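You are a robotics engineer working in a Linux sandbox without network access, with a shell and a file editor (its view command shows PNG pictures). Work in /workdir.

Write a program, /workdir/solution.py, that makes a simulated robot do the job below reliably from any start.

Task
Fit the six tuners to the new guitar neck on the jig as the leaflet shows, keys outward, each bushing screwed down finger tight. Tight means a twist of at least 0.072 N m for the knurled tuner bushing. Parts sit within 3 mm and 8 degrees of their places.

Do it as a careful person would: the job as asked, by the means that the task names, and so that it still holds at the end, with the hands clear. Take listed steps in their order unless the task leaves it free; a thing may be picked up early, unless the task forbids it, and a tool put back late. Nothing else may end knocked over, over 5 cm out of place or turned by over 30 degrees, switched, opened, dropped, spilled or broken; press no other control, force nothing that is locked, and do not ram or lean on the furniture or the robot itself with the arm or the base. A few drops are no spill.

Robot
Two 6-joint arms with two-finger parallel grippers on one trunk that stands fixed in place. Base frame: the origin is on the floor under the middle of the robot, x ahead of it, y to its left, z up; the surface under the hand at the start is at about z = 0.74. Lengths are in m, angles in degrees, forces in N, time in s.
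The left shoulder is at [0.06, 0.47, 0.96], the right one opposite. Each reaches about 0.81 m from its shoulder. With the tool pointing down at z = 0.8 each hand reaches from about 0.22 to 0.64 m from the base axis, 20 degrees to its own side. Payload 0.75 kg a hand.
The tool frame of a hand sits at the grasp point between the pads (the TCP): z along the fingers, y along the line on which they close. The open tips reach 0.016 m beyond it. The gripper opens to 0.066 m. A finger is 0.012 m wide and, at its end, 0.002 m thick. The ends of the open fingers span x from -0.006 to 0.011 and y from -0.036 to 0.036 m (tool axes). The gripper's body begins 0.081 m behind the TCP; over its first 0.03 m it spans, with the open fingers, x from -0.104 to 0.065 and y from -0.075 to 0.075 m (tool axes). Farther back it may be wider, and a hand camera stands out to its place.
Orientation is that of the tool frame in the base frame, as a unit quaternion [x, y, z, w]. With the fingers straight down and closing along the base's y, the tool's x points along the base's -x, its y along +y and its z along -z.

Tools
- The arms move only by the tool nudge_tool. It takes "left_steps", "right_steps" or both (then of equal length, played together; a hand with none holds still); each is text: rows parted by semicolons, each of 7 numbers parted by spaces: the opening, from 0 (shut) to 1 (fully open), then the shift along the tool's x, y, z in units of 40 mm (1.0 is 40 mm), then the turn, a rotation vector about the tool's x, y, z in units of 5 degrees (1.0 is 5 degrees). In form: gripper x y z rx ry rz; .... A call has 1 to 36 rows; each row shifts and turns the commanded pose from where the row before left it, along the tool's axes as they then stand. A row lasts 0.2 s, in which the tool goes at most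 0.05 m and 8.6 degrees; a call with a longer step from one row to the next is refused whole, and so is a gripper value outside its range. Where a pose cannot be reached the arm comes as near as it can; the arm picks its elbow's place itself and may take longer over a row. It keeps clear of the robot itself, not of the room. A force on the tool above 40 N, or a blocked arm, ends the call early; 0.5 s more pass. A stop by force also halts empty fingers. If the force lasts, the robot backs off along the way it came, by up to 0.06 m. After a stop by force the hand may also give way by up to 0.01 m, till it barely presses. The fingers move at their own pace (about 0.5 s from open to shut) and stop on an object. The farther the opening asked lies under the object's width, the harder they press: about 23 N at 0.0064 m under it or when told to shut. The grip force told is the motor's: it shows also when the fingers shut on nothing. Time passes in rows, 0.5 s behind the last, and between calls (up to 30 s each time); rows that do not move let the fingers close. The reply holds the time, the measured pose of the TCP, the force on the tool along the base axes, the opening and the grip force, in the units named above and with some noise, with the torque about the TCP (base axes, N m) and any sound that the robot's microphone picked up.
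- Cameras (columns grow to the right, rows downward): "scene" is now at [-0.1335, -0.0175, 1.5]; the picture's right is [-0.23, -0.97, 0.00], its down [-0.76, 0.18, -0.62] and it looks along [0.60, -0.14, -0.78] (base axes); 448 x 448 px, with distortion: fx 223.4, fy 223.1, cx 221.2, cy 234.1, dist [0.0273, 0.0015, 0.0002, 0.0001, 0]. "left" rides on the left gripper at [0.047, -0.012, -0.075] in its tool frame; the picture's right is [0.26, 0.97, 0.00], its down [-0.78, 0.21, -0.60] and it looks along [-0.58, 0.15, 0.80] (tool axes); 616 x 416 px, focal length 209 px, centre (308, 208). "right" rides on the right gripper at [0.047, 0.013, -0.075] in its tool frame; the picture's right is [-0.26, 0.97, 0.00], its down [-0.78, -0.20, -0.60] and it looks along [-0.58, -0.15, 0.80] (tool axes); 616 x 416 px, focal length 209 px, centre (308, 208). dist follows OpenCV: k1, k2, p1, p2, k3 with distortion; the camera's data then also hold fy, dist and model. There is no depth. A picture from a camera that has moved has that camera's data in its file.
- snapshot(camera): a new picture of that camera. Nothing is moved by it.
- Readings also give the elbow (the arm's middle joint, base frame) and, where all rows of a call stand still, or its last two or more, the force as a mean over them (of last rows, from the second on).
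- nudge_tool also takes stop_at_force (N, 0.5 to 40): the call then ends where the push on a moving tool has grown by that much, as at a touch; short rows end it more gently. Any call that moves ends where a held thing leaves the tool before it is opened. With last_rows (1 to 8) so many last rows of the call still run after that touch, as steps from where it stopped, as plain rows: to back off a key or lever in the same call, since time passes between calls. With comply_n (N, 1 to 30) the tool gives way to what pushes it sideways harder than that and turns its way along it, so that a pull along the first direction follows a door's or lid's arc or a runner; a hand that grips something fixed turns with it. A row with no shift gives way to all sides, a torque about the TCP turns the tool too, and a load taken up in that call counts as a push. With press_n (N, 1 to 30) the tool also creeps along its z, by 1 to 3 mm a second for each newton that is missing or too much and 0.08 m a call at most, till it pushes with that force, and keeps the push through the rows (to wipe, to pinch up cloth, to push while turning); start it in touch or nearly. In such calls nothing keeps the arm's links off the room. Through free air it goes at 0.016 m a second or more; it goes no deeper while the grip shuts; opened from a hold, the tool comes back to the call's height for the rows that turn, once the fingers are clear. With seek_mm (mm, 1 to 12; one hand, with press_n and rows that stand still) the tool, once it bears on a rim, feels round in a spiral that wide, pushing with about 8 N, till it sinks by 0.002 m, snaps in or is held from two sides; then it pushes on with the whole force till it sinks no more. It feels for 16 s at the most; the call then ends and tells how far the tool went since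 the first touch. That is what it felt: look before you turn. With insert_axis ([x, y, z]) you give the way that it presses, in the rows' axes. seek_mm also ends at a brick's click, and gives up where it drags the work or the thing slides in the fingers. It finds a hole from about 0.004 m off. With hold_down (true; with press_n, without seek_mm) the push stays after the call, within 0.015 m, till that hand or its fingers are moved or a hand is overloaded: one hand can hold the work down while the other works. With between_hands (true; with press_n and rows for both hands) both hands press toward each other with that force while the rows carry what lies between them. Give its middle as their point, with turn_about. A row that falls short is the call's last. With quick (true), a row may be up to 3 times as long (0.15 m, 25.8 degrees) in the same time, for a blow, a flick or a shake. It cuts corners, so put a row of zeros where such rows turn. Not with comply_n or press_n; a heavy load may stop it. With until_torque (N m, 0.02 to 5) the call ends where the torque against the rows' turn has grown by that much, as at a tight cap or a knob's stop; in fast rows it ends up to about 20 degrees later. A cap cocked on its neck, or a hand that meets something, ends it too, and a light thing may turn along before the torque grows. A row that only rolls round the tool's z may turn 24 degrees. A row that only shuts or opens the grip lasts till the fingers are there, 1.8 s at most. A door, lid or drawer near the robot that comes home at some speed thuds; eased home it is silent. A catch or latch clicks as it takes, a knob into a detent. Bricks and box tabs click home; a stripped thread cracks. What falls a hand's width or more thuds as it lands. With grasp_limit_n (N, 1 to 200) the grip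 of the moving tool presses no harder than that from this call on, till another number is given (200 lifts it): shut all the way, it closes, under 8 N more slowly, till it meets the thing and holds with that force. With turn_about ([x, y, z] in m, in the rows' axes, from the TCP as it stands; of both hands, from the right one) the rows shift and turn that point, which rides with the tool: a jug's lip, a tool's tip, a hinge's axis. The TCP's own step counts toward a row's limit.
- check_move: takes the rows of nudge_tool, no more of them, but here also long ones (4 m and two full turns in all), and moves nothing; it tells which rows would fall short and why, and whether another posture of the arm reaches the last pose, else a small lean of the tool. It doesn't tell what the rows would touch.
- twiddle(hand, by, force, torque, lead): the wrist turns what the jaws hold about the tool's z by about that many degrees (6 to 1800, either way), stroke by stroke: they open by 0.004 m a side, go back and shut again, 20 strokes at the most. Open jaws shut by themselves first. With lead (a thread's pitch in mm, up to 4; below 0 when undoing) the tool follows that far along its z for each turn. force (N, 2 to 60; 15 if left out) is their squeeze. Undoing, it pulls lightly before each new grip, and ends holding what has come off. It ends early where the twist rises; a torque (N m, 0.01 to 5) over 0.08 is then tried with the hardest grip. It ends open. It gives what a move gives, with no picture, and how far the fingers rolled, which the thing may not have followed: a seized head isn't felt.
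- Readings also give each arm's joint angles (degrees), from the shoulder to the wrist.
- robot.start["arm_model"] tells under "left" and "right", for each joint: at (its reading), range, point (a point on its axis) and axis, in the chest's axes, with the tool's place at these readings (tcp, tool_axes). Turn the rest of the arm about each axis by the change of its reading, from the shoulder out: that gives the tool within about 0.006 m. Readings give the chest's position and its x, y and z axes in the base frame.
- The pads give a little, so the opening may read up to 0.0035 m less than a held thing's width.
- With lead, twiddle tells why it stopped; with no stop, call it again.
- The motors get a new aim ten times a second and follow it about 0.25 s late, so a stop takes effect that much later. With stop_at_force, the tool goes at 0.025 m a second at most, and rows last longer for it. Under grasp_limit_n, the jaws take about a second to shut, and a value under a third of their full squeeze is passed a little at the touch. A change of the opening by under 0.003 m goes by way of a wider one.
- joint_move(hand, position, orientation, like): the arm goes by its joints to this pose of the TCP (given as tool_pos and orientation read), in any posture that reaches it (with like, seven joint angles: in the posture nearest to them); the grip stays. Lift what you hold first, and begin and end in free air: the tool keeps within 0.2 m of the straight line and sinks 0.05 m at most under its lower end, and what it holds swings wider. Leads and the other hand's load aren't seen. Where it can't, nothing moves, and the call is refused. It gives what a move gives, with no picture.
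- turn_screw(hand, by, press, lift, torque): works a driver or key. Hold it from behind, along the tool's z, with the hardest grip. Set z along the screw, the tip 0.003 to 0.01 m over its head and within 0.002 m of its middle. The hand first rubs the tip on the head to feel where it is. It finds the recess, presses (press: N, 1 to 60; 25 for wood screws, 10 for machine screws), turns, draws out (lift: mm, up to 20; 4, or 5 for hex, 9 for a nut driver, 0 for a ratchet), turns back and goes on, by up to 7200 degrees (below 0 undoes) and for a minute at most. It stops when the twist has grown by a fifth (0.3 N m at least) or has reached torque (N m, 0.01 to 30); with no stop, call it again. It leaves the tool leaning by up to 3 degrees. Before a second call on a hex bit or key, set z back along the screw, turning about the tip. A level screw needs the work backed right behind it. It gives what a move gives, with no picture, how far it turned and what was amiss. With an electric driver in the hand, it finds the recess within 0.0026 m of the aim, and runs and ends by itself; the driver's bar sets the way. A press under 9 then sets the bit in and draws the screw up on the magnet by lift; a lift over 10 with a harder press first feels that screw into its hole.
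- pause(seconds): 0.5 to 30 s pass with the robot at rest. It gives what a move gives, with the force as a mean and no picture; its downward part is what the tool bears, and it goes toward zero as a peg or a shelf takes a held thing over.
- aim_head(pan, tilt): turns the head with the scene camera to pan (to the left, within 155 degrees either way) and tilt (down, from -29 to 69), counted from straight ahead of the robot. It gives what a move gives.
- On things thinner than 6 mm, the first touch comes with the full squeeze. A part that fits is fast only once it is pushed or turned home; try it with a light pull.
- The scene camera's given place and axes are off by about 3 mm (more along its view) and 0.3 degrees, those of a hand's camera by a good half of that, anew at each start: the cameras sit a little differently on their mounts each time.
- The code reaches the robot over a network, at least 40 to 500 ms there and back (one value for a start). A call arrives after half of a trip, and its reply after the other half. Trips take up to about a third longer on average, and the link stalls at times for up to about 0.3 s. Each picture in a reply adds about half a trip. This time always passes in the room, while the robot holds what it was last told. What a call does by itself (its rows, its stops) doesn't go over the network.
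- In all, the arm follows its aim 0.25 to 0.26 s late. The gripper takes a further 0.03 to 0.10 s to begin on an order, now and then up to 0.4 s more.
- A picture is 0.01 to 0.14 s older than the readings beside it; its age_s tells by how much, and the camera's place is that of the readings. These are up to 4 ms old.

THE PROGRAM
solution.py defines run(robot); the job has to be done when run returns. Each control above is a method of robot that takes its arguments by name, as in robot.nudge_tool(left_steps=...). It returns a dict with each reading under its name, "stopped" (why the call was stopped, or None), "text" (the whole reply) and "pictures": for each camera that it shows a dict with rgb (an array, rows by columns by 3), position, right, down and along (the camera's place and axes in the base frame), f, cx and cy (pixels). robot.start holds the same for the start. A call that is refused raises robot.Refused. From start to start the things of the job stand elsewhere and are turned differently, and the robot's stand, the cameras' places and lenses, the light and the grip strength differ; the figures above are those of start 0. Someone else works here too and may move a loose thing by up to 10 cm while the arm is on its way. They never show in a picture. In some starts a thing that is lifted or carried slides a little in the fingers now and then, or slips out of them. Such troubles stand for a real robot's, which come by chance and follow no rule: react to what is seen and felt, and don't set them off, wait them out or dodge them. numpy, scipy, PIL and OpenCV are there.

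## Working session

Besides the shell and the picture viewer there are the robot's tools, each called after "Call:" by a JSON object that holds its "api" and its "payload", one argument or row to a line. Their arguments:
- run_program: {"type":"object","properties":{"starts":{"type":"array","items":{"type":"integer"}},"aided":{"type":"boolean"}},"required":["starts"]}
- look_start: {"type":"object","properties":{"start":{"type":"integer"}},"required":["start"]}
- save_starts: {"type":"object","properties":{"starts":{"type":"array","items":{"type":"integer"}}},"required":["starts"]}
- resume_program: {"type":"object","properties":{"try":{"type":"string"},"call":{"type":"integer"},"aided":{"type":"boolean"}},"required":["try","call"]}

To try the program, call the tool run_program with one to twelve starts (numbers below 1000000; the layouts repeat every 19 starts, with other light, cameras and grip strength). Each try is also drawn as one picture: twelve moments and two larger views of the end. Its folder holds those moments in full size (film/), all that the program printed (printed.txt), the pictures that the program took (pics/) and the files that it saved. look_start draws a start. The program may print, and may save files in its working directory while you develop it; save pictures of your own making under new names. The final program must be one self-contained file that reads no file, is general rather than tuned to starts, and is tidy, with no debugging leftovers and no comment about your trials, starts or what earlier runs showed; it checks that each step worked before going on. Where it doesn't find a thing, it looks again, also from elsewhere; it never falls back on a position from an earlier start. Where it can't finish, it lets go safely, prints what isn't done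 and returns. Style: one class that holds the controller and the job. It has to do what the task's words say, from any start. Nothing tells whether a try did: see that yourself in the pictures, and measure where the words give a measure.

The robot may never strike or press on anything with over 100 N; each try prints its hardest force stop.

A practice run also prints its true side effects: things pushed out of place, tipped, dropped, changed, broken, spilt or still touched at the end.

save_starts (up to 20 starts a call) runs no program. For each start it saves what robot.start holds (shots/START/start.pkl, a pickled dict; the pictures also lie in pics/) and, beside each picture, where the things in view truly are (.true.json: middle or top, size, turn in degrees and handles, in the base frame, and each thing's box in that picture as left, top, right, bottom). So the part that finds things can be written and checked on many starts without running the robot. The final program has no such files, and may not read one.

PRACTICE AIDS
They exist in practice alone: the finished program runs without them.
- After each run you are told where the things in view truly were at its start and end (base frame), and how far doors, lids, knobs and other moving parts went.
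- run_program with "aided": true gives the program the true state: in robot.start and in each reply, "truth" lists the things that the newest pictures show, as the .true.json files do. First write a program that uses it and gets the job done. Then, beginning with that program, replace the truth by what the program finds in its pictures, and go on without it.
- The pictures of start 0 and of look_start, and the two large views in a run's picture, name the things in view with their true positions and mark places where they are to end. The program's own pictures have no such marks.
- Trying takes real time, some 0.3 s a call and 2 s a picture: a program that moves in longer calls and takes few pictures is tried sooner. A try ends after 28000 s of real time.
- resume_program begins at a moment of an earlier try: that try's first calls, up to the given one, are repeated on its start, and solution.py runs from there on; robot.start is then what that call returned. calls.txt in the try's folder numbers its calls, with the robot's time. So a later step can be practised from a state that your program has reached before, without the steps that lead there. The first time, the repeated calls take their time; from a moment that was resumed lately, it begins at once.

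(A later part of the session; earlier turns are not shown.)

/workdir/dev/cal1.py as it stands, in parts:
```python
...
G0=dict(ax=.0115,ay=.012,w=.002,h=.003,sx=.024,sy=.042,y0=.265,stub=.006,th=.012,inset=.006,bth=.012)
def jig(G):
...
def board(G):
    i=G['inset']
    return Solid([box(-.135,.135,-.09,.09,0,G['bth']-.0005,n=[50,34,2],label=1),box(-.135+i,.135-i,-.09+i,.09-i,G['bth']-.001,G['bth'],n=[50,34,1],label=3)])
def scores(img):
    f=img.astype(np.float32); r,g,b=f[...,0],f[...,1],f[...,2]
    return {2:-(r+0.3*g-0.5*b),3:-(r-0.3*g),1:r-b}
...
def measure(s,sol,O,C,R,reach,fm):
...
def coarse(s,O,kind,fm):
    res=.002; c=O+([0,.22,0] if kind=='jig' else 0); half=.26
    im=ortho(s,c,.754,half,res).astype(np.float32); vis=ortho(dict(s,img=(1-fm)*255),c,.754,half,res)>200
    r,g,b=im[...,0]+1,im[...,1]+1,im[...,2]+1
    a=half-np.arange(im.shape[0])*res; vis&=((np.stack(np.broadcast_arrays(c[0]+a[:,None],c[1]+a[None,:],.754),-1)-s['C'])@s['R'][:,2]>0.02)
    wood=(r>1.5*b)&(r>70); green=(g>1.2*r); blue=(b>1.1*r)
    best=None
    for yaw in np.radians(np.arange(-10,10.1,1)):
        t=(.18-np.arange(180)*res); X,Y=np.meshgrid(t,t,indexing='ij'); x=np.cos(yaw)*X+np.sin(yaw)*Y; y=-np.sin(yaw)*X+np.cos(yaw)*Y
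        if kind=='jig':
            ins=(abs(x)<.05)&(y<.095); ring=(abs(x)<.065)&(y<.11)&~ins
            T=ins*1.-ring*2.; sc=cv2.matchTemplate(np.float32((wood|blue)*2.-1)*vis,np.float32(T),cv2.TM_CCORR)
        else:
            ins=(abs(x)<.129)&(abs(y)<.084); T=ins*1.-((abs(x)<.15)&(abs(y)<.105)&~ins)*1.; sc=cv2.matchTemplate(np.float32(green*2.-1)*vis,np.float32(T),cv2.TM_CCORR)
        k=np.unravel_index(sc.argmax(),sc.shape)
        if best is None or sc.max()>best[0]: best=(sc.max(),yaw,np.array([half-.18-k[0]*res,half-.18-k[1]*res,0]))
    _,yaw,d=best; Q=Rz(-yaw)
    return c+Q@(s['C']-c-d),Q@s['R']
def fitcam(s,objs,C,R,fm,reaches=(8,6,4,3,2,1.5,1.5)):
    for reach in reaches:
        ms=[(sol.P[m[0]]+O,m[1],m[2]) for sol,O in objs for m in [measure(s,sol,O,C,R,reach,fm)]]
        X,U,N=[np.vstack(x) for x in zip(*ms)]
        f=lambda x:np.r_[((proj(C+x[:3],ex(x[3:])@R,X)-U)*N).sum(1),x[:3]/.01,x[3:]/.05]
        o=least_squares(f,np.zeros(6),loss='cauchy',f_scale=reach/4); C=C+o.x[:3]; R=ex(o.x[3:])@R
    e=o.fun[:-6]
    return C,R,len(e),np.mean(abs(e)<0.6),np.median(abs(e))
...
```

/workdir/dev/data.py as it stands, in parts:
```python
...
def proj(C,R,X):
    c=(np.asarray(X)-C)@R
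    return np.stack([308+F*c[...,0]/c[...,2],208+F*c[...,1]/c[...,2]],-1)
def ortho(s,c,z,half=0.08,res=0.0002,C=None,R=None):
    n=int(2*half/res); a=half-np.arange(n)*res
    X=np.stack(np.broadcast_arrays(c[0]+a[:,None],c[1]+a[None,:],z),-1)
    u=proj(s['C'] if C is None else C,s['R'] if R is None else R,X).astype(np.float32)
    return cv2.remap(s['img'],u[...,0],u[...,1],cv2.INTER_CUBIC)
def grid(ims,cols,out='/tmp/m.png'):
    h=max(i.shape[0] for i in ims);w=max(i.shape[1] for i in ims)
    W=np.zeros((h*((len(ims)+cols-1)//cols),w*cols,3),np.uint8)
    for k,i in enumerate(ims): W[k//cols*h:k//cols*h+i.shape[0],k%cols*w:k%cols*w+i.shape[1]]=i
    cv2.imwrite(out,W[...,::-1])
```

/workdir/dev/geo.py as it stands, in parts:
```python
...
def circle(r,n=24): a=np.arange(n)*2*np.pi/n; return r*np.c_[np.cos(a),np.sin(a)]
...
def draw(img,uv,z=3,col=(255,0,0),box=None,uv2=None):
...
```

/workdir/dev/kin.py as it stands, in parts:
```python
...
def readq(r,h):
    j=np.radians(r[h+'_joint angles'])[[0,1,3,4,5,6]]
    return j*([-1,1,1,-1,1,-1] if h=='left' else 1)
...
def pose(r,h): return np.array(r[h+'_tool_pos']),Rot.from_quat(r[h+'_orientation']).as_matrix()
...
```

```bash
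cd /workdir; cat > dev/cal2.py <<'E'
from cal1 import *
ALL=pickle.load(open('/tmp/cal1.pkl','rb')); G=dict(G0); keys=list(G)
for s in ALL: s['sc']=scores(s['img'])
for it,reach in enumerate([3,3,2,2,1.5,1.5]):
    J,B=jig(G),board(G); dP=[]
    for k in keys:
        G2=dict(G); G2[k]+=1e-5; dP.append(((jig(G2).P-J.P)/1e-5,(board(G2).P-B.P)/1e-5))
    H=np.eye(len(keys))/.005**2; g=np.zeros(len(keys)); keep=[]
    for s in ALL[it%2::2] if it<4 else ALL:
        C,R=s['Ct'],s['Rt']; ms=[measure(s,sol,O,C,R,reach,s['fm']) for sol,O in((J,s['OJ']),(B,s['OB']))]
        X=np.vstack([J.P[ms[0][0]]+s['OJ'],B.P[ms[1][0]]+s['OB']]); U=np.vstack([m[1] for m in ms]); N=np.vstack([m[2] for m in ms])
        f=lambda C,R,X:((proj(C,R,X)-U)*N).sum(1); e=f(C,R,X); I=np.eye(3)*1e-6
        Jc=np.array([f(C+d,R,X)-e for d in I]+[f(C,ex(d)@R,X)-e for d in I]).T/1e-6
        Jg=np.array([f(C,R,X+1e-6*np.vstack([a[ms[0][0]],b[ms[1][0]]]))-e for a,b in dP]).T/1e-6
        w=1/(1+(e/(reach/3))**2); A=np.linalg.inv(Jc.T*w@Jc+np.diag([1e4]*3+[400]*3)); Bm=Jc.T*w@Jg; bc=Jc.T@(w*e)
        H+=Jg.T*w@Jg-Bm.T@A@Bm; g+=Jg.T@(w*e)-Bm.T@A@bc; keep.append((s,A,Bm,bc)); s['fr']=np.mean(abs(e)<.6); s['md']=np.median(abs(e)); s['cov']=A
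    d=-np.linalg.solve(H,g)
    for k,x in zip(keys,d): G[k]+=x
    for s,A,Bm,bc in keep:
        x=-A@(bc+Bm@d); s['Ct']=s['Ct']+x[:3]; s['Rt']=ex(x[3:])@s['Rt']
    print({k:round(float(v)*1000,2) for k,v in G.items()},np.mean([k[0]['fr'] for k in keep]))
J,B=jig(G),board(G)
for s in ALL:
    s['Ct'],s['Rt'],s['n'],s['fr'],s['md']=fitcam(s,[(J,s['OJ']),(B,s['OB'])],s['Ct'],s['Rt'],s['fm'],(3,2,1.5))
print(np.round([s['fr'] for s in ALL],2)[::4])
ims=[]
for s in (ALL[148+19],ALL[14]):
    m=[measure(s,sol,O,s['Ct'],s['Rt'],1.5,s['fm']) for sol,O in((J,s['OJ']),(B,s['OB']))]
    c=proj(s['Ct'],s['Rt'],s['OJ']+[0,.22,.012])
    ims.append(draw(s['img'],proj(s['Ct'],s['Rt'],np.vstack([J.P[m[0][0]]+s['OJ'],B.P[m[1][0]]+s['OB']])),4,box=(c[0]-110,c[1]-80,c[0]+110,c[1]+80)))
grid(ims,2)
for s in ALL: del s['sc']
pickle.dump((G,ALL),open('/tmp/cal2.pkl','wb'))
E
cd dev; time python3 cal2.py
```

```text
{'ax': 10.82, 'ay': 11.41, 'w': 2.71, 'h': 2.74, 'sx': 24.29, 'sy': 41.9, 'y0': 265.6, 'stub': 5.67, 'th': 13.36, 'inset': 5.49, 'bth': 10.52} 0.5749066997847142
{'ax': 10.58, 'ay': 11.19, 'w': 2.94, 'h': 2.74, 'sx': 24.35, 'sy': 41.82, 'y0': 266.83, 'stub': 5.5, 'th': 14.88, 'inset': 5.28, 'bth': 10.18} 0.4537125061575992
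{'ax': 10.52, 'ay': 11.04, 'w': 3.0, 'h': 2.72, 'sx': 24.36, 'sy': 41.81, 'y0': 267.19, 'stub': 5.27, 'th': 15.41, 'inset': 5.22, 'bth': 10.0} 0.5622374689832684
{'ax': 10.52, 'ay': 11.07, 'w': 3.0, 'h': 2.8, 'sx': 24.36, 'sy': 41.78, 'y0': 267.91, 'stub': 5.21, 'th': 16.04, 'inset': 5.15, 'bth': 9.76} 0.6435816932285671
{'ax': 10.52, 'ay': 11.09, 'w': 2.98, 'h': 2.85, 'sx': 24.35, 'sy': 41.76, 'y0': 268.43, 'stub': 5.19, 'th': 16.42, 'inset': 5.12, 'bth': 9.63} 0.7004117945473937
{'ax': 10.53, 'ay': 11.13, 'w': 2.97, 'h': 2.88, 'sx': 24.35, 'sy': 41.76, 'y0': 268.9, 'stub': 5.18, 'th': 16.73, 'inset': 5.1, 'bth': 9.46} 0.7477012946200956
[0.58 0.74 0.7  0.74 0.75 0.6  0.98 0.59 0.61 0.66 0.98 0.79 0.79 0.96 0.52 0.98 0.74 0.63 0.65 0.72 0.62 0.95 0.95 0.94 0.98 0.69 0.73 0.74 0.9  0.7  0.99 0.69 0.93 0.83 0.79 0.71 0.82 0.71 0.75
 0.87 0.71 0.63 0.93 0.89 0.93 0.66 0.87 0.86 0.75 0.79 0.67 0.58 0.86 0.65 0.61 0.79]
real	1m0.966s
user	0m59.828s
sys	0m1.275s
```

View /tmp/m.png

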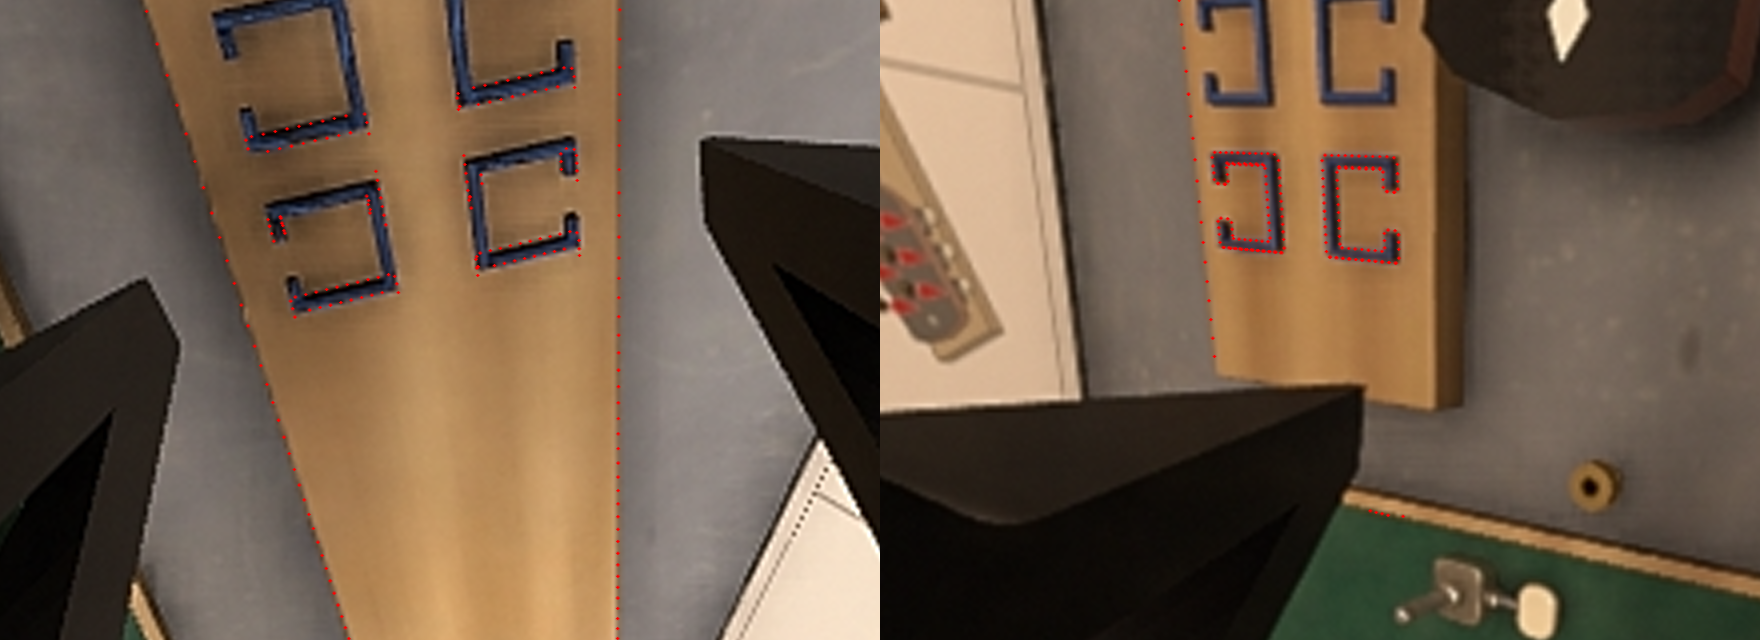

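```bash
cd /workdir/dev; sed -i 's/^G0=.*/G0=dict(ax=.0106,ay=.0112,w=.0028,h=.003,sx=.0243,sy=.0418,y0=.275,stub=.0052,th=.018,inset=.005,bth=.012)/' cal1.py; python3 cal1.py >/dev/null; python3 cal2.py | cut -c1-200
cat > cal3.py <<'E'
from cal1 import *
G,ALL=pickle.load(open('/tmp/cal2.pkl','rb'))
def qread(s):
    h=s['h']; q=readq(s['r'],h); p,R=pose(s['r'],h)
    for _ in range(2):
        p1,R1=fk(h,q); J=jac(h,q); W=np.r_[[1/.0002]*3,[1/.001]*3]
        q=q+np.linalg.lstsq(np.vstack([J*W[:,None],np.eye(6)/.0006]),np.r_[np.r_[p-p1,rv(R@R1.T)]*W,(readq(s['r'],h)-q)/.0006],rcond=None)[0]
    return q
for s in ALL:
    s['q']=qread(s); s['qc']=ik(s['h'],*s['cmd'][s['h']],s['q'])
def pred(s,x):
    h=s['h']; p,R=fk(h,s['q']); p1,R1=fk(h,s['q']+x[:6]); 
    return p1+R1@(R.T@(s['C']-p)+x[6:9]),R1@R.T@s['R']@ex(x[9:12])
if __name__=='__main__':
  for run in ['004_start1','004_start6','004_start7','004_start12']:
    for h in ('left','right'):
        S=[s for s in ALL if s['run']==run and s['h']==h and s['fr']>.75]
        def res(x,raw=False):
            e=np.array([np.r_[(C-s['Ct'])*1000,np.degrees(rv(R@s['Rt'].T))] for s in S for C,R in [pred(s,x)]])
            return e if raw else np.r_[(e/[2,2,2,.5,.5,.5]).ravel(),x[6:9]/.0015,x[9:]/.003]
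        o=least_squares(res,np.zeros(12),loss='soft_l1')
        print(run,h,len(S),'dq',np.degrees(o.x[:6]).round(2),'mount',(o.x[6:9]*1000).round(1),np.degrees(o.x[9:]).round(2),'mad',(1.48*np.median(abs(res(o.x,True)),0)).round(2))
E
python3 cal3.py
```

```text
{'ax': 10.4, 'ay': 10.57, 'w': 3.07, 'h': 2.9, 'sx': 24.32, 'sy': 41.99, 'y0': 275.95, 'stub': 5.49, 'th': 18.83, 'inset': 5.1, 'bth': 11.52} 0.7182270642070618
{'ax': 10.38, 'ay': 10.33, 'w': 3.07, 'h': 3.0, 'sx': 24.34, 'sy': 42.22, 'y0': 276.5, 'stub': 5.72, 'th': 19.24, 'inset': 5.12, 'bth': 11.54} 0.6128899506930574
{'ax': 10.39, 'ay': 10.16, 'w': 3.06, 'h': 3.02, 'sx': 24.33, 'sy': 42.35, 'y0': 276.72, 'stub': 5.88, 'th': 19.2, 'inset': 5.11, 'bth': 11.3} 0.7395161212342082
{'ax': 10.41, 'ay': 10.0, 'w': 3.04, 'h': 3.06, 'sx': 24.33, 'sy': 42.41, 'y0': 277.03, 'stub': 6.04, 'th': 19.31, 'inset': 5.11, 'bth': 11.31} 0.7228764674174757
{'ax': 10.42, 'ay': 9.87, 'w': 3.02, 'h': 3.07, 'sx': 24.33, 'sy': 42.48, 'y0': 277.26, 'stub': 6.16, 'th': 19.31, 'inset': 5.1, 'bth': 11.25} 0.7774225992572299
{'ax': 10.42, 'ay': 9.71, 'w': 3.03, 'h': 3.06, 'sx': 24.34, 'sy': 42.52, 'y0': 277.52, 'stub': 6.25, 'th': 19.31, 'inset': 5.1, 'bth': 11.18} 0.795450434274052
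[0.65 0.87 0.73 0.81 0.76 0.73 0.98 0.59 0.6  0.69 0.95 0.89 0.78 0.93 0.92 0.98 0.71 0.73 0.74 0.69 0.58 0.83 0.89 0.94 0.96 0.82 0.87 0.79 0.85 0.87 0.99 0.66 0.72 0.83 0.8  0.73 0.85 0.89 0.8
 0.92 0.9  0.88 0.93 0.8  0.92 0.82 0.82 0.88 0.9  0.87 0.67 0.81 0.93 0.67 0.75 0.91]
004_start1 left 17 dq [-0.33  1.74 -1.77  3.73  2.91  0.21] mount [-1.  -0.5 -2.8] [ 0.23 -0.14 -0.08] mad [1.5  4.71 4.54 0.56 0.43 0.43]
004_start1 right 15 dq [ 0.56  1.17 -1.8  -1.64  1.45  1.05] mount [ 2.4 -4.2  0.2] [ 0.06 -0.05 -0.01] mad [ 1.8  10.17  3.16  0.4   0.31  0.24]
004_start6 left 17 dq [ 0.99 -0.01  0.56 -3.46 -0.93 -1.82] mount [-1.6 -1.5 -0.5] [-0.06 -0.01  0.01] mad [2.69 2.2  1.12 0.46 0.24 0.21]
004_start6 right 17 dq [ 1.27 -0.72  1.9  -4.04 -2.   -6.  ] mount [-2.6  1.2 -4.2] [0.33 0.07 0.03] mad [ 2.72 13.92  5.48  0.81  1.33  0.88]
004_start7 left 28 dq [ 0.91 -0.85  0.93 -2.65 -0.48 -2.71] mount [ 0.5 -0.7 -0.4] [ 0.11 -0.03 -0.01] mad [1.8  1.57 0.97 0.31 0.29 0.16]
004_start7 right 18 dq [ 0.96 -0.27  0.88 -2.72 -0.62 -2.02] mount [ 0.9 -0.9  1. ] [-0.06 -0.02 -0.01] mad [0.97 1.61 2.04 0.4  0.55 0.38]
004_start12 left 30 dq [-1.2   0.64 -0.57  3.48  0.08 -1.98] mount [-0.7 -1.5 -0.4] [-0.09  0.09  0.09] mad [1.74 2.62 1.36 0.3  0.23 0.2 ]
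004_start12 right 17 dq [ 0.46 -1.05  1.74 -2.05 -0.68 -0.87] mount [1.4 0.6 0.1] [-0.22  0.06  0.04] mad [2.04 3.68 1.7  0.36 0.53 0.31]
```

```bash
cd /workdir/dev; cat > /tmp/t.py <<'E'
import sys; sys.path.insert(0,'/workdir/dev')
from cal1 import *
G,ALL=pickle.load(open('/tmp/cal2.pkl','rb'))
J=jig(G); ims=[]
S=[s for s in ALL if s['kind']=='jig' and s['run']=='004_start7']
for s in S[::4][:6]:
    im=ortho(s,s['OJ']+[0,.24,0],.74+G['th']+.001,.09,.00035,s['Ct'],s['Rt'])
    P=J.P[J.P[:,2]>G['th']-1e-5]
    for p in P: cv2.circle(im,(int((.09+.24-p[1])/.00035),int((.09-p[0])/.00035)),1,(255,0,0),-1)
    ims.append(im)
grid(ims,3)
E
python3 /tmp/t.py
```

```text
(no output)
```

View /tmp/m.png

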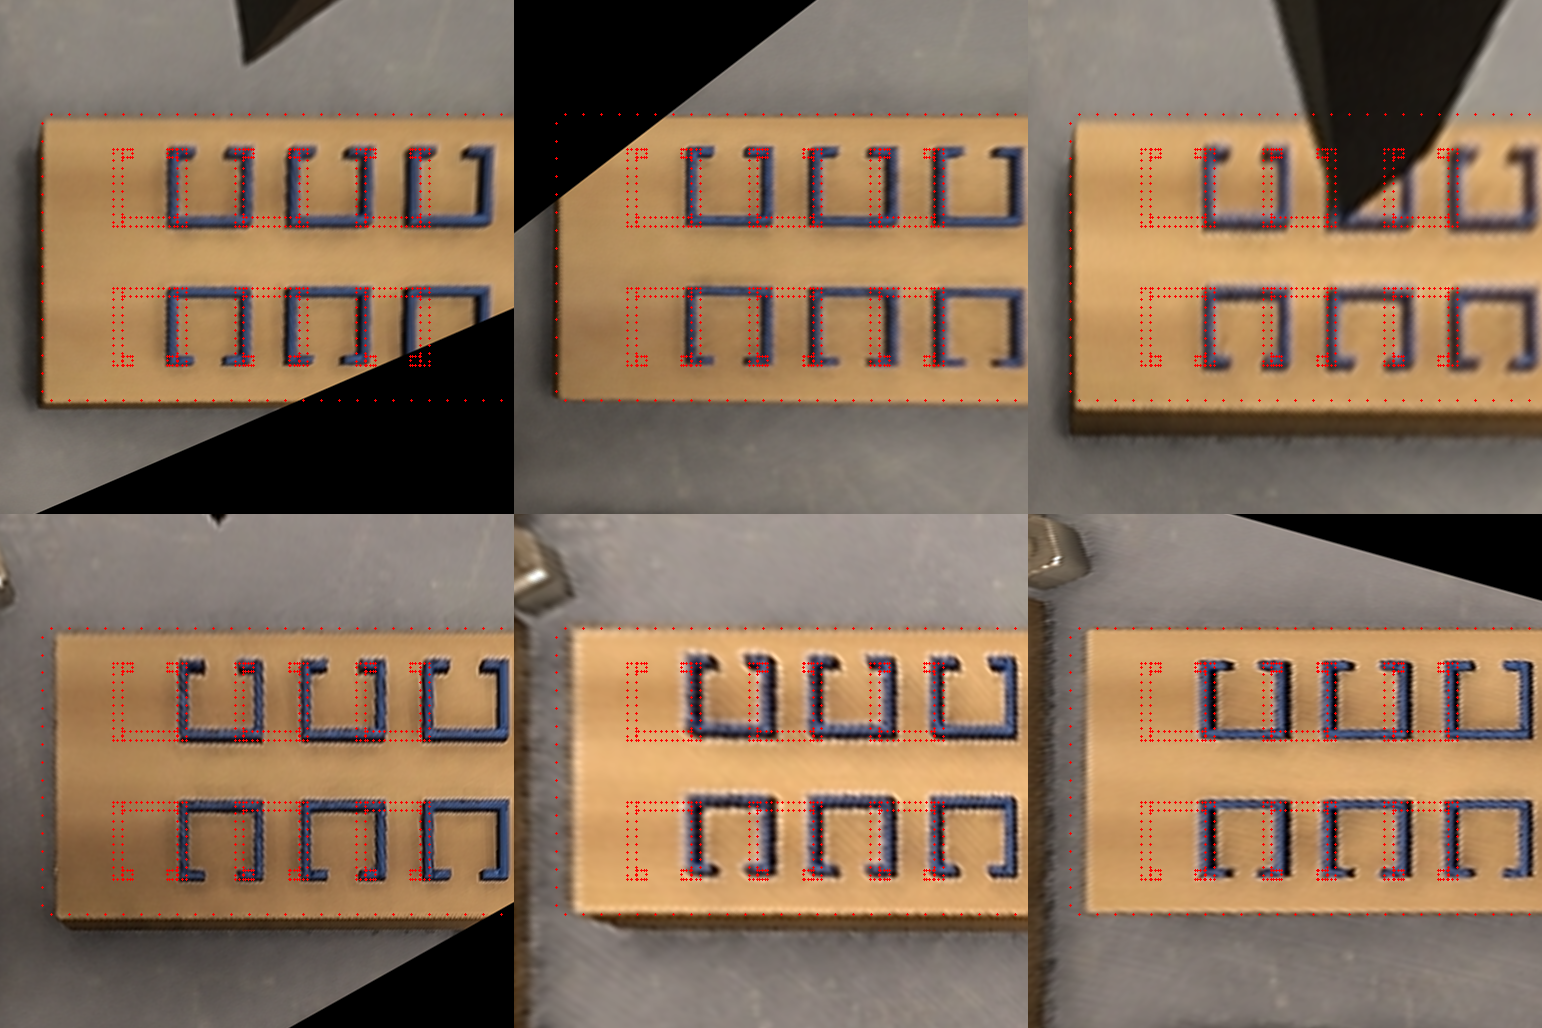

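```bash
cd /workdir/dev; sed -i 's/^G0=.*/G0=dict(ax=.0106,ay=.0116,w=.0028,h=.003,sx=.0243,sy=.042,y0=.257,stub=.0052,th=.018,inset=.005,bth=.012)/' cal1.py
python3 - <<'E'
s=open('cal1.py').read()
s=s.replace("T=ins*1.-ring*2.; sc=cv2.matchTemplate(np.float32((wood|blue)*2.-1)*vis,np.float32(T),cv2.TM_CCORR)","""T=ins*1.-ring*2.; sc=cv2.matchTemplate(np.float32((wood|blue)*2.-1)*vis,np.float32(T),cv2.TM_CCORR)
            dd=np.min([np.maximum(abs(abs(x)-.0243)-.012,abs(y-.037+k*.042)-.013) for k in range(3)],0)
            T=np.exp(-(dd/.003)**2)*ins; sc+=6*cv2.matchTemplate(np.float32(b>.9*r)*vis,np.float32((T-T[ins&(y>-.07)].mean())*(ins&(y>-.07))),cv2.TM_CCORR)""")
open('cal1.py','w').write(s)
E
python3 cal1.py >/dev/null; python3 cal2.py | cut -c1-200; python3 cal3.py
```

```text
{'ax': 10.53, 'ay': 11.5, 'w': 2.89, 'h': 3.0, 'sx': 24.24, 'sy': 42.17, 'y0': 256.95, 'stub': 5.6, 'th': 18.66, 'inset': 5.07, 'bth': 10.49} 0.8343713451724446
{'ax': 10.53, 'ay': 11.51, 'w': 2.89, 'h': 3.08, 'sx': 24.24, 'sy': 42.19, 'y0': 257.02, 'stub': 5.66, 'th': 18.98, 'inset': 5.13, 'bth': 10.47} 0.6563389603593119
{'ax': 10.51, 'ay': 11.5, 'w': 2.89, 'h': 3.02, 'sx': 24.2, 'sy': 42.2, 'y0': 256.9, 'stub': 5.67, 'th': 18.97, 'inset': 5.1, 'bth': 10.03} 0.8766927729417063
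{'ax': 10.54, 'ay': 11.53, 'w': 2.87, 'h': 3.11, 'sx': 24.23, 'sy': 42.23, 'y0': 256.89, 'stub': 5.67, 'th': 19.11, 'inset': 5.12, 'bth': 10.14} 0.8500983537549784
{'ax': 10.53, 'ay': 11.52, 'w': 2.88, 'h': 3.06, 'sx': 24.21, 'sy': 42.23, 'y0': 256.84, 'stub': 5.68, 'th': 19.13, 'inset': 5.11, 'bth': 9.99} 0.8947221073022745
{'ax': 10.53, 'ay': 11.52, 'w': 2.88, 'h': 3.05, 'sx': 24.21, 'sy': 42.24, 'y0': 256.79, 'stub': 5.68, 'th': 19.16, 'inset': 5.1, 'bth': 9.91} 0.8974847534184865
[0.59 0.78 0.99 0.98 0.94 0.57 0.98 0.59 0.61 0.9  0.99 0.78 0.96 0.99 0.99 0.99 0.63 0.99 0.6  0.96 0.63 0.86 0.96 0.99 0.96 0.96 0.93 0.93 0.91 0.96 0.99 0.99 0.99 0.99 0.91 0.98 0.92 0.94 0.94
 0.84 0.97 0.99 0.93 1.   0.97 0.98 0.99 0.98 0.95 0.76 0.61 0.96 0.99 0.68 0.94 0.92]
004_start1 left 22 dq [-0.53  1.91 -2.22  3.8   3.26 -0.03] mount [-0.3 -1.  -2.4] [ 0.29 -0.08 -0.04] mad [1.45 3.05 3.31 0.27 0.2  0.32]
004_start1 right 19 dq [ 0.49  0.37 -0.26 -1.85  0.97  1.32] mount [-1.7 -1.5  1.9] [ 0.06 -0.03 -0.01] mad [0.82 0.66 1.18 0.18 0.2  0.16]
004_start6 left 27 dq [ 1.19 -0.31  0.62 -3.68 -0.68 -1.56] mount [-1.5 -0.9  3.1] [-0.15 -0.08 -0.04] mad [2.25 1.2  0.97 0.12 0.27 0.13]
004_start6 right 14 dq [ 2.   -0.13  0.63 -4.98 -1.14 -4.75] mount [-1.7  1.   0.1] [0.01 0.04 0.01] mad [1.27 1.49 1.71 0.18 0.29 0.3 ]
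004_start7 left 35 dq [ 0.88 -0.74  1.08 -2.59 -0.72 -2.83] mount [ 0.4 -0.7 -0.6] [ 0.14 -0.01  0.  ] mad [1.94 1.36 0.56 0.19 0.24 0.11]
004_start7 right 19 dq [ 1.31  0.48 -0.12 -2.87 -0.08 -1.69] mount [ 0.  -0.8  1.1] [-0.05 -0.05 -0.03] mad [0.71 0.85 0.86 0.45 0.41 0.23]
004_start12 left 29 dq [-1.25  0.67 -0.52  3.52 -0.03 -2.07] mount [-1.2 -1.3  0.8] [-0.01  0.13  0.11] mad [1.1  1.57 1.31 0.21 0.23 0.16]
004_start12 right 19 dq [ 0.8  -0.19  0.51 -2.35 -0.27 -0.39] mount [ 0.5  0.7 -0.5] [-0.08  0.05  0.03] mad [0.97 0.72 0.84 0.21 0.33 0.32]
```

```bash
cd /workdir/dev; cat > /tmp/t.py <<'E'
import sys; sys.path.insert(0,'/workdir/dev')
from cal1 import *
G,ALL=pickle.load(open('/tmp/cal2.pkl','rb'))
B=board(G); J=jig(G); ims=[]
S=[s for s in ALL if s['kind']=='board' and s['fr']<.7]
print(len(S),[s['run'][-2:] for s in S])
for s in S[::5][:4]:
    m=[measure(dict(s,sc=scores(s['img'])),sol,O,s['Ct'],s['Rt'],1.5,s['fm']) for sol,O in((J,s['OJ']),(B,s['OB']))]
    ims.append(draw(s['img'],proj(s['Ct'],s['Rt'],np.vstack([J.P[m[0][0]]+s['OJ'],B.P[m[1][0]]+s['OB']])),2,box=(100,0,550,280)))
grid(ims,2)
E
python3 /tmp/t.py
```

```text
18 ['t1', 't1', 't1', 't1', 't1', 't1', 't1', 't1', 't1', 't6', 't6', 't6', 't6', 't6', '12', '12', '12', '12']
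```

View /tmp/m.png

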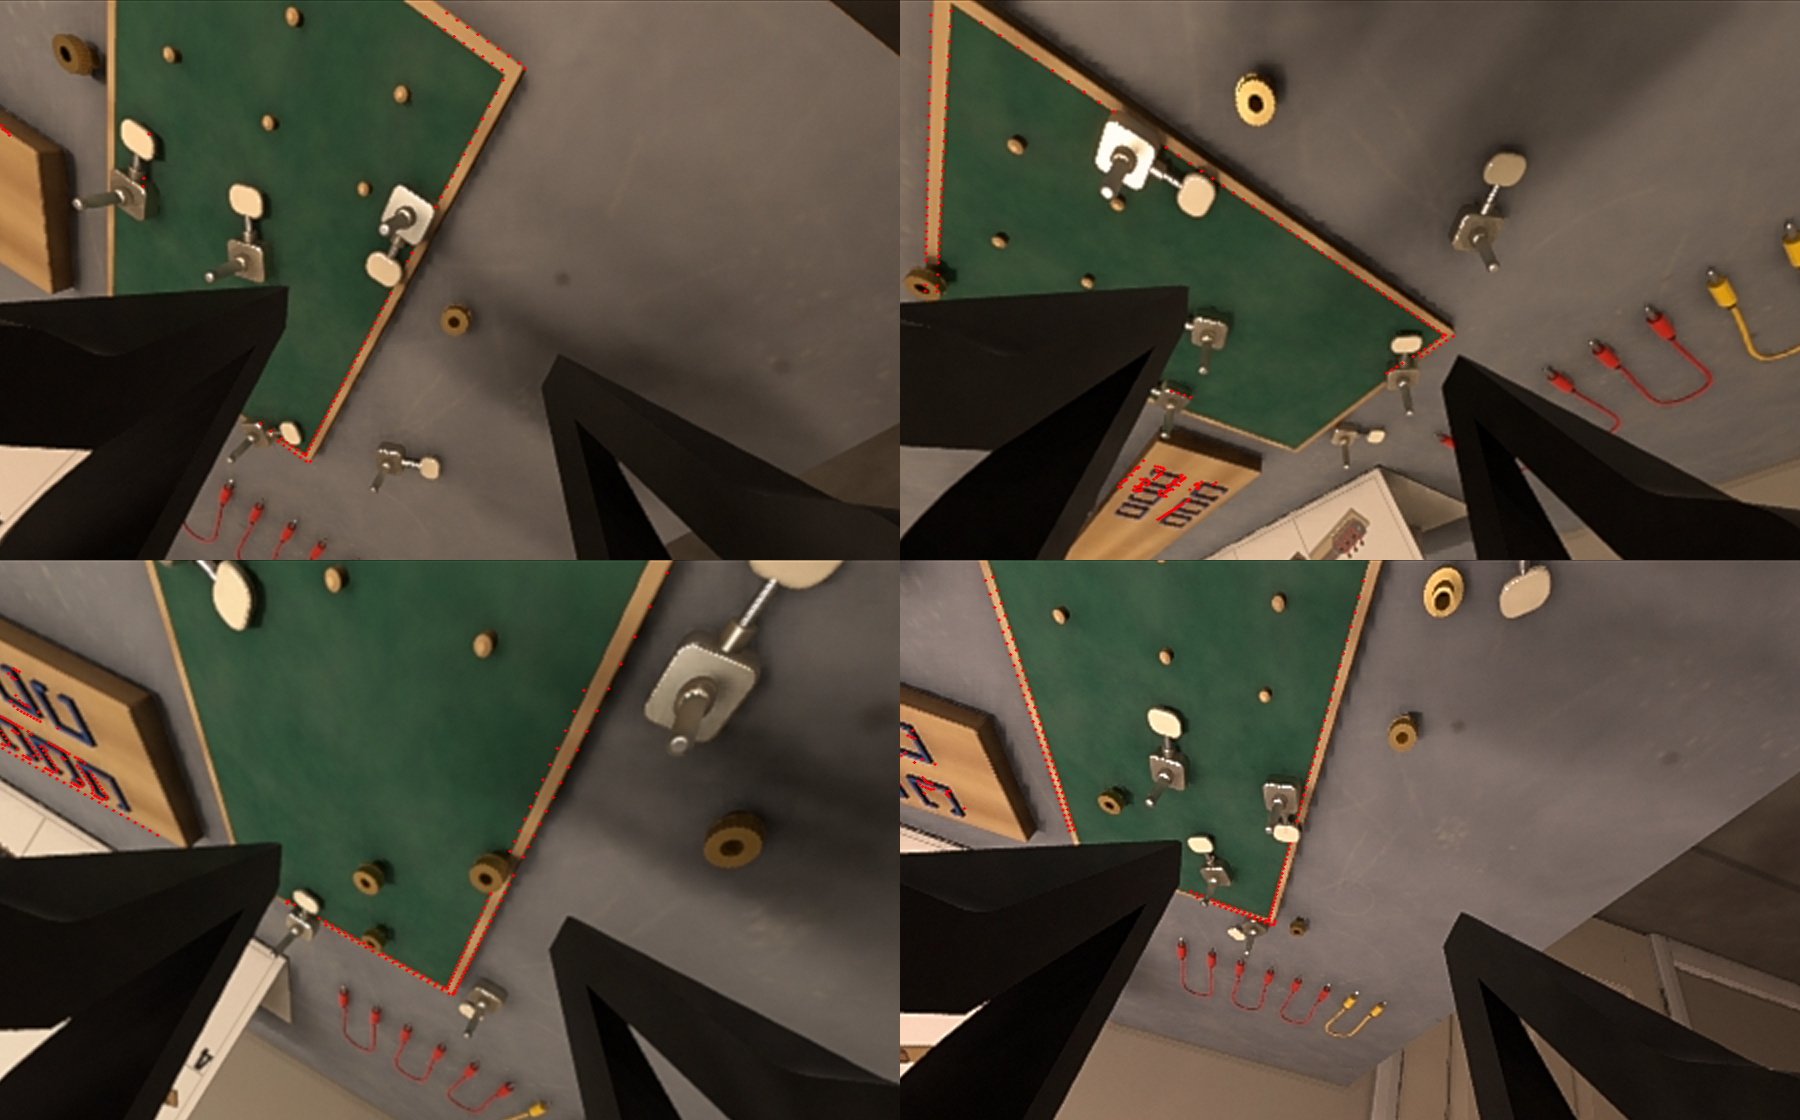

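```bash
cd /workdir/dev; cat > cal4.py <<'E'
from cal3 import *
G.update(bth=.012,th=.019); J,B=jig(G),board(G)
for run in ['004_start1','004_start6','004_start7','004_start12']:
    for h in ('left','right'):
      for rep in range(2):
        A=[s for s in ALL if s['run']==run and s['h']==h]; S=[s for s in A if s['fr']>.9]
        def res(x):
            e=np.array([np.r_[(C-s['Ct'])*1000,np.degrees(rv(R@s['Rt'].T))] for s in S for C,R in [pred(s,x)]])
            return np.r_[(e/[2,2,2,.5,.5,.5]).ravel(),x[6:9]/.0015,x[9:]/.003]
        o=least_squares(res,np.zeros(12),loss='cauchy')
        for s in A:
            s['sc']=scores(s['img']); s['Ct'],s['Rt'],s['n'],s['fr'],s['md']=fitcam(s,[(J,s['OJ']),(B,s['OB'])],*pred(s,o.x),s['fm'],(6,4,3,2,1.5))
            s['ms']=[measure(s,sol,O,s['Ct'],s['Rt'],1.5,s['fm']) for sol,O in((J,s['OJ']),(B,s['OB']))]; del s['sc']
      print(np.round([s['fr'] for s in A],2))
pickle.dump((G,ALL),open('/tmp/cal4.pkl','wb'))
E
python3 cal4.py
cat > cal5.py <<'E'
from cal1 import *
G,ALL=pickle.load(open('/tmp/cal4.pkl','rb')); J,B=jig(G),board(G)
def grav(h,q):
    p,R,P,A=fk(h,q,True); el,wr=P[2],P[3]
    ms=[(0.8,(P[1]+el)/2+0.2*(el-P[1]),1),(0.75,(el+wr)/2,3),(0.2,wr+0.06*R[:,2],4),(0.6,wr+0.11*R[:,2]-0.01*R[:,0],5)]
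    return np.array([sum(A[j]@np.cross(c-P[j],[0,0,-9.81*m]) for m,c,k in ms if k>=j) for j in range(6)])
for s in ALL:
    s['tau']=grav(s['h'],s['q'])
    h=s['h']; s['mt']=jac(h,s['q']).T@np.r_[s['r'][h+'_force'],s['r'][h+'_ft_torque']]
    s['X']=np.vstack([J.P[s['ms'][0][0]]+s['OJ'],B.P[s['ms'][1][0]]+s['OB']]); s['nb']=len(s['ms'][0][0]); s['U']=np.vstack([m[1] for m in s['ms']]); s['N']=np.vstack([m[2] for m in s['ms']])
    f=lambda C,R:((proj(C,R,s['X'])-s['U'])*s['N']).sum(1); C,R=s['Ct'],s['Rt']; e=f(C,R); I=np.eye(3)*1e-6
    Jc=np.array([f(C+d,R)-e for d in I]+[f(C,ex(d)@R)-e for d in I]).T/1e-6
    Hh=Jc.T*(1/(1+(e/.5)**2))@Jc/.3**2*min(1,25/len(e)); s['L']=np.linalg.cholesky(np.linalg.inv(np.linalg.inv(Hh)+np.diag([.0002]*3+[.0005]*3)**2)).T
prev={}
for s in ALL:
    k=(s['run'],s['h']); s['dq']=s['q']-prev.get(k,s['q']); prev[k]=s['q']
def pred(s,x):
    h=s['h']; p,R=fk(h,s['q']); p1,R1=fk(h,s['q']+x[:6]+x[12:18]*s['tau']+x[18:24]*np.tanh(s['dq']/.02)); 
    return p1+R1@(R.T@(s['C']-p)+x[6:9])+x[24:27],R1@R.T@s['R']@ex(x[9:12])
if __name__=='__main__':
  for name,pr in [('off',[0]*15),('grav',[0,1,1,1,1,0]+[0]*9),('grav+bl',[0,1,1,1,1,0]+[1]*6+[0]*3),('grav+shift',[0,1,1,1,1,0]+[0]*6+[1]*3)]:
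   print(name)
   for run in ['004_start1','004_start6','004_start7','004_start12']:
    for h in ('left','right'):
        S=[s for s in ALL if s['run']==run and s['h']==h and s['fr']>.85]
        sg=np.r_[[.05]*6,[.0015]*3,[.003]*3,np.array(pr)*.02]
        def res(y,raw=False):
            x=y*sg; e=np.array([np.r_[C-s['Ct'],rv(R@s['Rt'].T)] for s in S for C,R in [pred(s,x)]])
            return e if raw else np.r_[np.concatenate([s['L']@v for s,v in zip(S,e)]),y]
        o=least_squares(res,np.zeros(27),loss='soft_l1',f_scale=2); x=o.x*sg; e=res(o.x,True)
        print(run[9:],h[0],len(S),'chi %.2f'%np.sqrt(np.mean(o.fun**2)),'dq',np.degrees(x[:6]).round(1),'m',(x[6:9]*1000).round(1),'c',np.degrees(x[13:17]).round(2),'b',np.degrees(x[18:24]).round(2) if pr[6] else (x[24:]*1000).round(1),'mad',(1.48*np.median(abs(e),0)*([1000]*3+[57]*3)).round(1))
E
python3 cal5.py
```

```text
[0.91 0.97 0.97 0.94 0.95 0.86 0.87 0.98 0.94 0.93 0.97 0.96 0.92 0.94 0.96 0.95 0.93 0.92 0.98 0.99 0.95 0.97 0.95 0.99 0.98 0.82 0.93 0.92 0.86 0.91 0.91 0.91 0.9  0.95 0.99 0.94]
[0.94 0.96 0.97 0.89 0.95 0.96 0.99 0.98 0.97 0.88 0.94 0.85 0.94 0.94 0.97 0.98 0.99 0.97 0.94 0.97]
[0.99 0.94 0.96 0.86 0.98 0.96 0.91 0.86 0.9  0.77 0.87 0.95 0.88 0.97 0.92 0.94 0.94 0.95 0.94 0.93 0.97 0.99 0.99 0.98 0.89 0.86 0.86 0.93 0.94 0.9  0.84 0.88 0.97 0.95 0.96 0.88]
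[0.98 0.93 0.93 0.91 0.96 0.9  0.92 0.93 0.96 0.88 0.99 0.89 0.93 0.89 0.96 0.97 0.92 0.87 0.94 0.96]
[0.89 1.   0.92 0.94 0.9  1.   0.99 0.97 0.99 0.97 0.88 0.99 0.97 0.95 0.93 0.87 0.99 0.9  0.99 0.98 0.98 0.91 0.99 1.   0.85 1.   0.92 0.91 0.9  0.98 0.98 0.86 0.84 0.94 0.91 0.98]
[0.95 0.98 0.91 0.9  0.95 0.98 0.98 0.97 0.99 0.85 0.95 1.   0.95 0.88 0.9  0.99 0.99 0.97 0.98 0.98]
[0.92 0.86 0.99 0.83 0.99 0.98 0.98 0.84 0.92 0.96 0.87 0.95 0.97 0.92 0.98 1.   0.98 0.99 0.94 0.96 0.94 0.98 0.98 1.   0.83 0.93 1.   0.97 0.95 0.97 0.99 1.   0.86 0.94 0.96 0.9 ]
[0.9  0.98 0.9  0.99 0.98 0.97 0.94 0.95 0.97 0.9  0.89 0.92 0.9  0.96 0.96 0.96 0.95 0.95 0.92 0.96]
off
1 l 35 chi 4.66 dq [-0.6  1.4 -1.4  3.9  2.7 -0.3] m [-2.1 -4.8 -2.5] c [0. 0. 0. 0.] b [0. 0. 0.] mad [3.3 4.6 2.1 0.5 0.6 0.3]
1 r 19 chi 1.41 dq [ 0.2 -0.   0.  -1.4  0.8  0.8] m [-1.  -0.9  3.7] c [0. 0. 0. 0.] b [0. 0. 0.] mad [1.1 0.8 1.3 0.2 0.4 0.2]
6 l 34 chi 2.07 dq [ 1.1  0.3 -0.3 -3.5  0.1 -1.7] m [-1.2 -0.8  1.1] c [0. 0. 0. 0.] b [0. 0. 0.] mad [2.9 1.7 1.5 0.2 0.5 0.1]
6 r 20 chi 1.88 dq [ 1.7  0.1  0.1 -4.4 -0.7 -5.3] m [-1.4  1.5 -0.4] c [0. 0. 0. 0.] b [0. 0. 0.] mad [3.1 0.8 1.9 0.1 0.7 0.1]
7 l 34 chi 1.85 dq [ 0.8 -0.1  0.1 -2.5 -0.  -3. ] m [ 0.9 -0.7 -3.5] c [0. 0. 0. 0.] b [0. 0. 0.] mad [2.9 1.8 1.2 0.3 0.4 0.2]
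7 r 20 chi 1.78 dq [ 0.9  0.5 -0.4 -2.2  0.1 -2.2] m [-0.  -0.4  1.5] c [0. 0. 0. 0.] b [0. 0. 0.] mad [3.  0.8 1.3 0.2 0.9 0.1]
12 l 33 chi 2.97 dq [-1.2  0.7 -0.7  3.5  0.3 -2. ] m [-1.8 -1.4  0.4] c [0. 0. 0. 0.] b [0. 0. 0.] mad [2.6 2.7 2.  0.5 0.5 0.2]
12 r 20 chi 1.89 dq [ 0.5  0.   0.2 -1.8 -0.1 -0.8] m [ 0.5  1.1 -1. ] c [0. 0. 0. 0.] b [0. 0. 0.] mad [3.2 0.9 2.  0.2 0.7 0.1]
grav
1 l 35 chi 3.82 dq [-0.7  3.3 -2.5  3.9  3.1 -0.3] m [-1.  -2.8 -6.6] c [-0.14  0.04 -1.17 -0.19] b [0. 0. 0.] mad [2.4 3.9 2.2 0.5 0.5 0.2]
1 r 19 chi 1.21 dq [ 0.3  0.1  0.5 -1.5  0.9  0.9] m [-1.  -1.1  4.1] c [-0.   -0.19  0.7   0.41] b [0. 0. 0.] mad [1.2 0.6 1.7 0.2 0.4 0.1]
6 l 34 chi 1.72 dq [ 1.1 -0.2 -0.3 -3.5  0.1 -1.7] m [-1.7 -0.9  1.8] c [ 0.03  0.09 -0.1  -0.52] b [0. 0. 0.] mad [2.7 1.6 1.2 0.2 0.6 0.1]
6 r 20 chi 1.78 dq [ 1.7 -0.7  1.1 -4.4 -0.9 -5.2] m [-1.7  1.6  1.5] c [ 0.06 -0.19  0.62  0.56] b [0. 0. 0.] mad [2.3 0.8 2.  0.1 0.5 0.1]
7 l 34 chi 1.57 dq [ 0.8 -0.5  0.3 -2.5 -0.1 -3. ] m [ 0.5 -0.5 -3.2] c [ 0.04  0.01 -0.13 -0.3 ] b [0. 0. 0.] mad [2.7 1.7 1.  0.3 0.4 0.1]
7 r 20 chi 1.74 dq [ 1.   0.4  0.1 -2.2  0.1 -2.2] m [-0.1 -0.3  1.9] c [ 0.01 -0.13  0.11  0.29] b [0. 0. 0.] mad [3.  0.9 1.2 0.2 0.9 0.1]
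12 l 33 chi 2.63 dq [-1.2  1.6 -1.   3.5  0.4 -2. ] m [-1.3 -1.4 -1.6] c [-0.06 -0.02 -0.69 -0.33] b [0. 0. 0.] mad [2.8 2.4 2.1 0.4 0.6 0.2]
12 r 20 chi 1.87 dq [ 0.5 -0.2  0.6 -1.8 -0.1 -0.9] m [ 0.4  1.2 -0.8] c [ 0.02 -0.09  0.19  0.04] b [0. 0. 0.] mad [3.1 0.8 2.2 0.2 0.7 0.1]
grav+bl
1 l 35 chi 3.59 dq [-0.6  3.4 -2.7  3.9  3.  -0.3] m [-0.9 -3.1 -7.1] c [-0.14  0.12 -1.26 -0.51] b [-0.06  0.01  0.07 -0.02  0.02 -0.04] mad [2.1 3.7 2.  0.5 0.5 0.3]
1 r 19 chi 1.19 dq [ 0.3 -0.1  0.6 -1.5  0.9  0.9] m [-1.  -1.1  4.3] c [ 0.01 -0.19  0.79  0.41] b [ 0.01  0.    0.03  0.    0.02 -0.03] mad [1.2 0.7 1.8 0.2 0.4 0.1]
6 l 34 chi 1.66 dq [ 1.1 -0.2 -0.2 -3.5  0.1 -1.7] m [-1.6 -0.9  1.9] c [ 0.03  0.06  0.06 -0.42] b [ 0.01 -0.02 -0.02  0.02  0.01 -0.04] mad [2.6 1.5 1.1 0.2 0.6 0.1]
6 r 20 chi 1.72 dq [ 1.7 -0.7  1.  -4.4 -0.9 -5.2] m [-1.5  1.5  1.6] c [ 0.06 -0.17  0.67  0.64] b [ 0.    0.02  0.03 -0.01  0.02 -0.08] mad [2.4 0.7 1.7 0.1 0.5 0.1]
7 l 34 chi 1.56 dq [ 0.8 -0.5  0.3 -2.4 -0.1 -3. ] m [ 0.5 -0.4 -3. ] c [ 0.04  0.   -0.09 -0.24] b [ 0.02  0.   -0.01  0.02 -0.01 -0.  ] mad [2.5 1.8 1.  0.3 0.4 0.2]
7 r 20 chi 1.73 dq [ 1.   0.4  0.2 -2.2  0.1 -2.2] m [-0.  -0.4  2. ] c [ 0.01 -0.16  0.11  0.35] b [ 0.02 -0.01 -0.    0.01  0.   -0.  ] mad [2.9 0.9 1.3 0.2 0.9 0.1]
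12 l 33 chi 2.60 dq [-1.2  1.6 -1.1  3.5  0.4 -2. ] m [-1.2 -1.4 -1.4] c [-0.06 -0.   -0.84 -0.26] b [ 0.01  0.03  0.04 -0.03  0.04  0.03] mad [2.9 2.5 2.2 0.4 0.6 0.2]
12 r 20 chi 1.75 dq [ 0.5 -0.3  0.4 -1.8 -0.1 -0.9] m [ 0.5  1.1 -0.2] c [ 0.02  0.01  0.06 -0.18] b [ 0.   -0.01 -0.03 -0.05 -0.08 -0.05] mad [2.9 0.7 2.1 0.2 0.7 0.2]
grav+shift
1 l 35 chi 2.13 dq [-1.1  1.1 -0.2  3.8  2.6 -0.7] m [-0.  -2.3 -3.5] c [-0.03  0.09  0.06 -0.3 ] b [11.9 -2.9  3.9] mad [3.5 1.1 1.6 0.2 0.8 0.2]
1 r 19 chi 1.07 dq [ 0.4 -0.   0.2 -1.5  1.2  1. ] m [-1.1 -0.9  0.9] c [-0.01 -0.16  0.13 -0.02] b [ 1.2 -1.3 -6.1] mad [1.1 1.1 1.6 0.3 0.5 0.1]
6 l 34 chi 1.34 dq [ 1.1  0.6 -0.7 -3.5  0.1 -1.7] m [-1.8 -1.2  3.3] c [-0.01 -0.   -0.22 -0.08] b [-2.8  2.   1.6] mad [1.9 0.9 1.2 0.2 0.5 0.1]
6 r 20 chi 1.29 dq [ 1.4 -0.4  0.8 -4.5 -0.6 -5.7] m [-1.5  1.3 -1.1] c [ 0.03 -0.29  0.19  0.28] b [-4.7  2.  -7.1] mad [1.2 0.8 1.  0.2 0.3 0.1]
7 l 34 chi 1.32 dq [ 0.8  0.4 -0.2 -2.4 -0.2 -3. ] m [ 0.6 -0.2 -1.5] c [-0.01 -0.03 -0.05  0.05] b [-2.1  2.5  3.2] mad [1.8 1.2 0.9 0.3 0.3 0.1]
7 r 20 chi 1.33 dq [ 0.6  0.7 -0.5 -2.3  0.3 -2.6] m [ 0.2 -0.2 -0.7] c [-0.02 -0.16 -0.34 -0.04] b [-4.3  0.6 -5.4] mad [1.  0.6 1.  0.2 0.3 0.1]
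12 l 33 chi 2.17 dq [-0.8  1.  -1.   3.5  0.2 -1.6] m [-1.5 -1.2 -0.1] c [-0.03  0.11 -0.37 -0.21] b [-0.7 -4.2  1.4] mad [3.  1.4 1.9 0.2 0.6 0.1]
12 r 20 chi 1.81 dq [ 0.4  0.3  0.1 -1.8 -0.  -1. ] m [ 0.4  1.1 -1.5] c [-0.02 -0.09  0.08  0.21] b [-2.2 -0.5 -2.1] mad [2.2 1.1 1.7 0.3 0.5 0.2]
```

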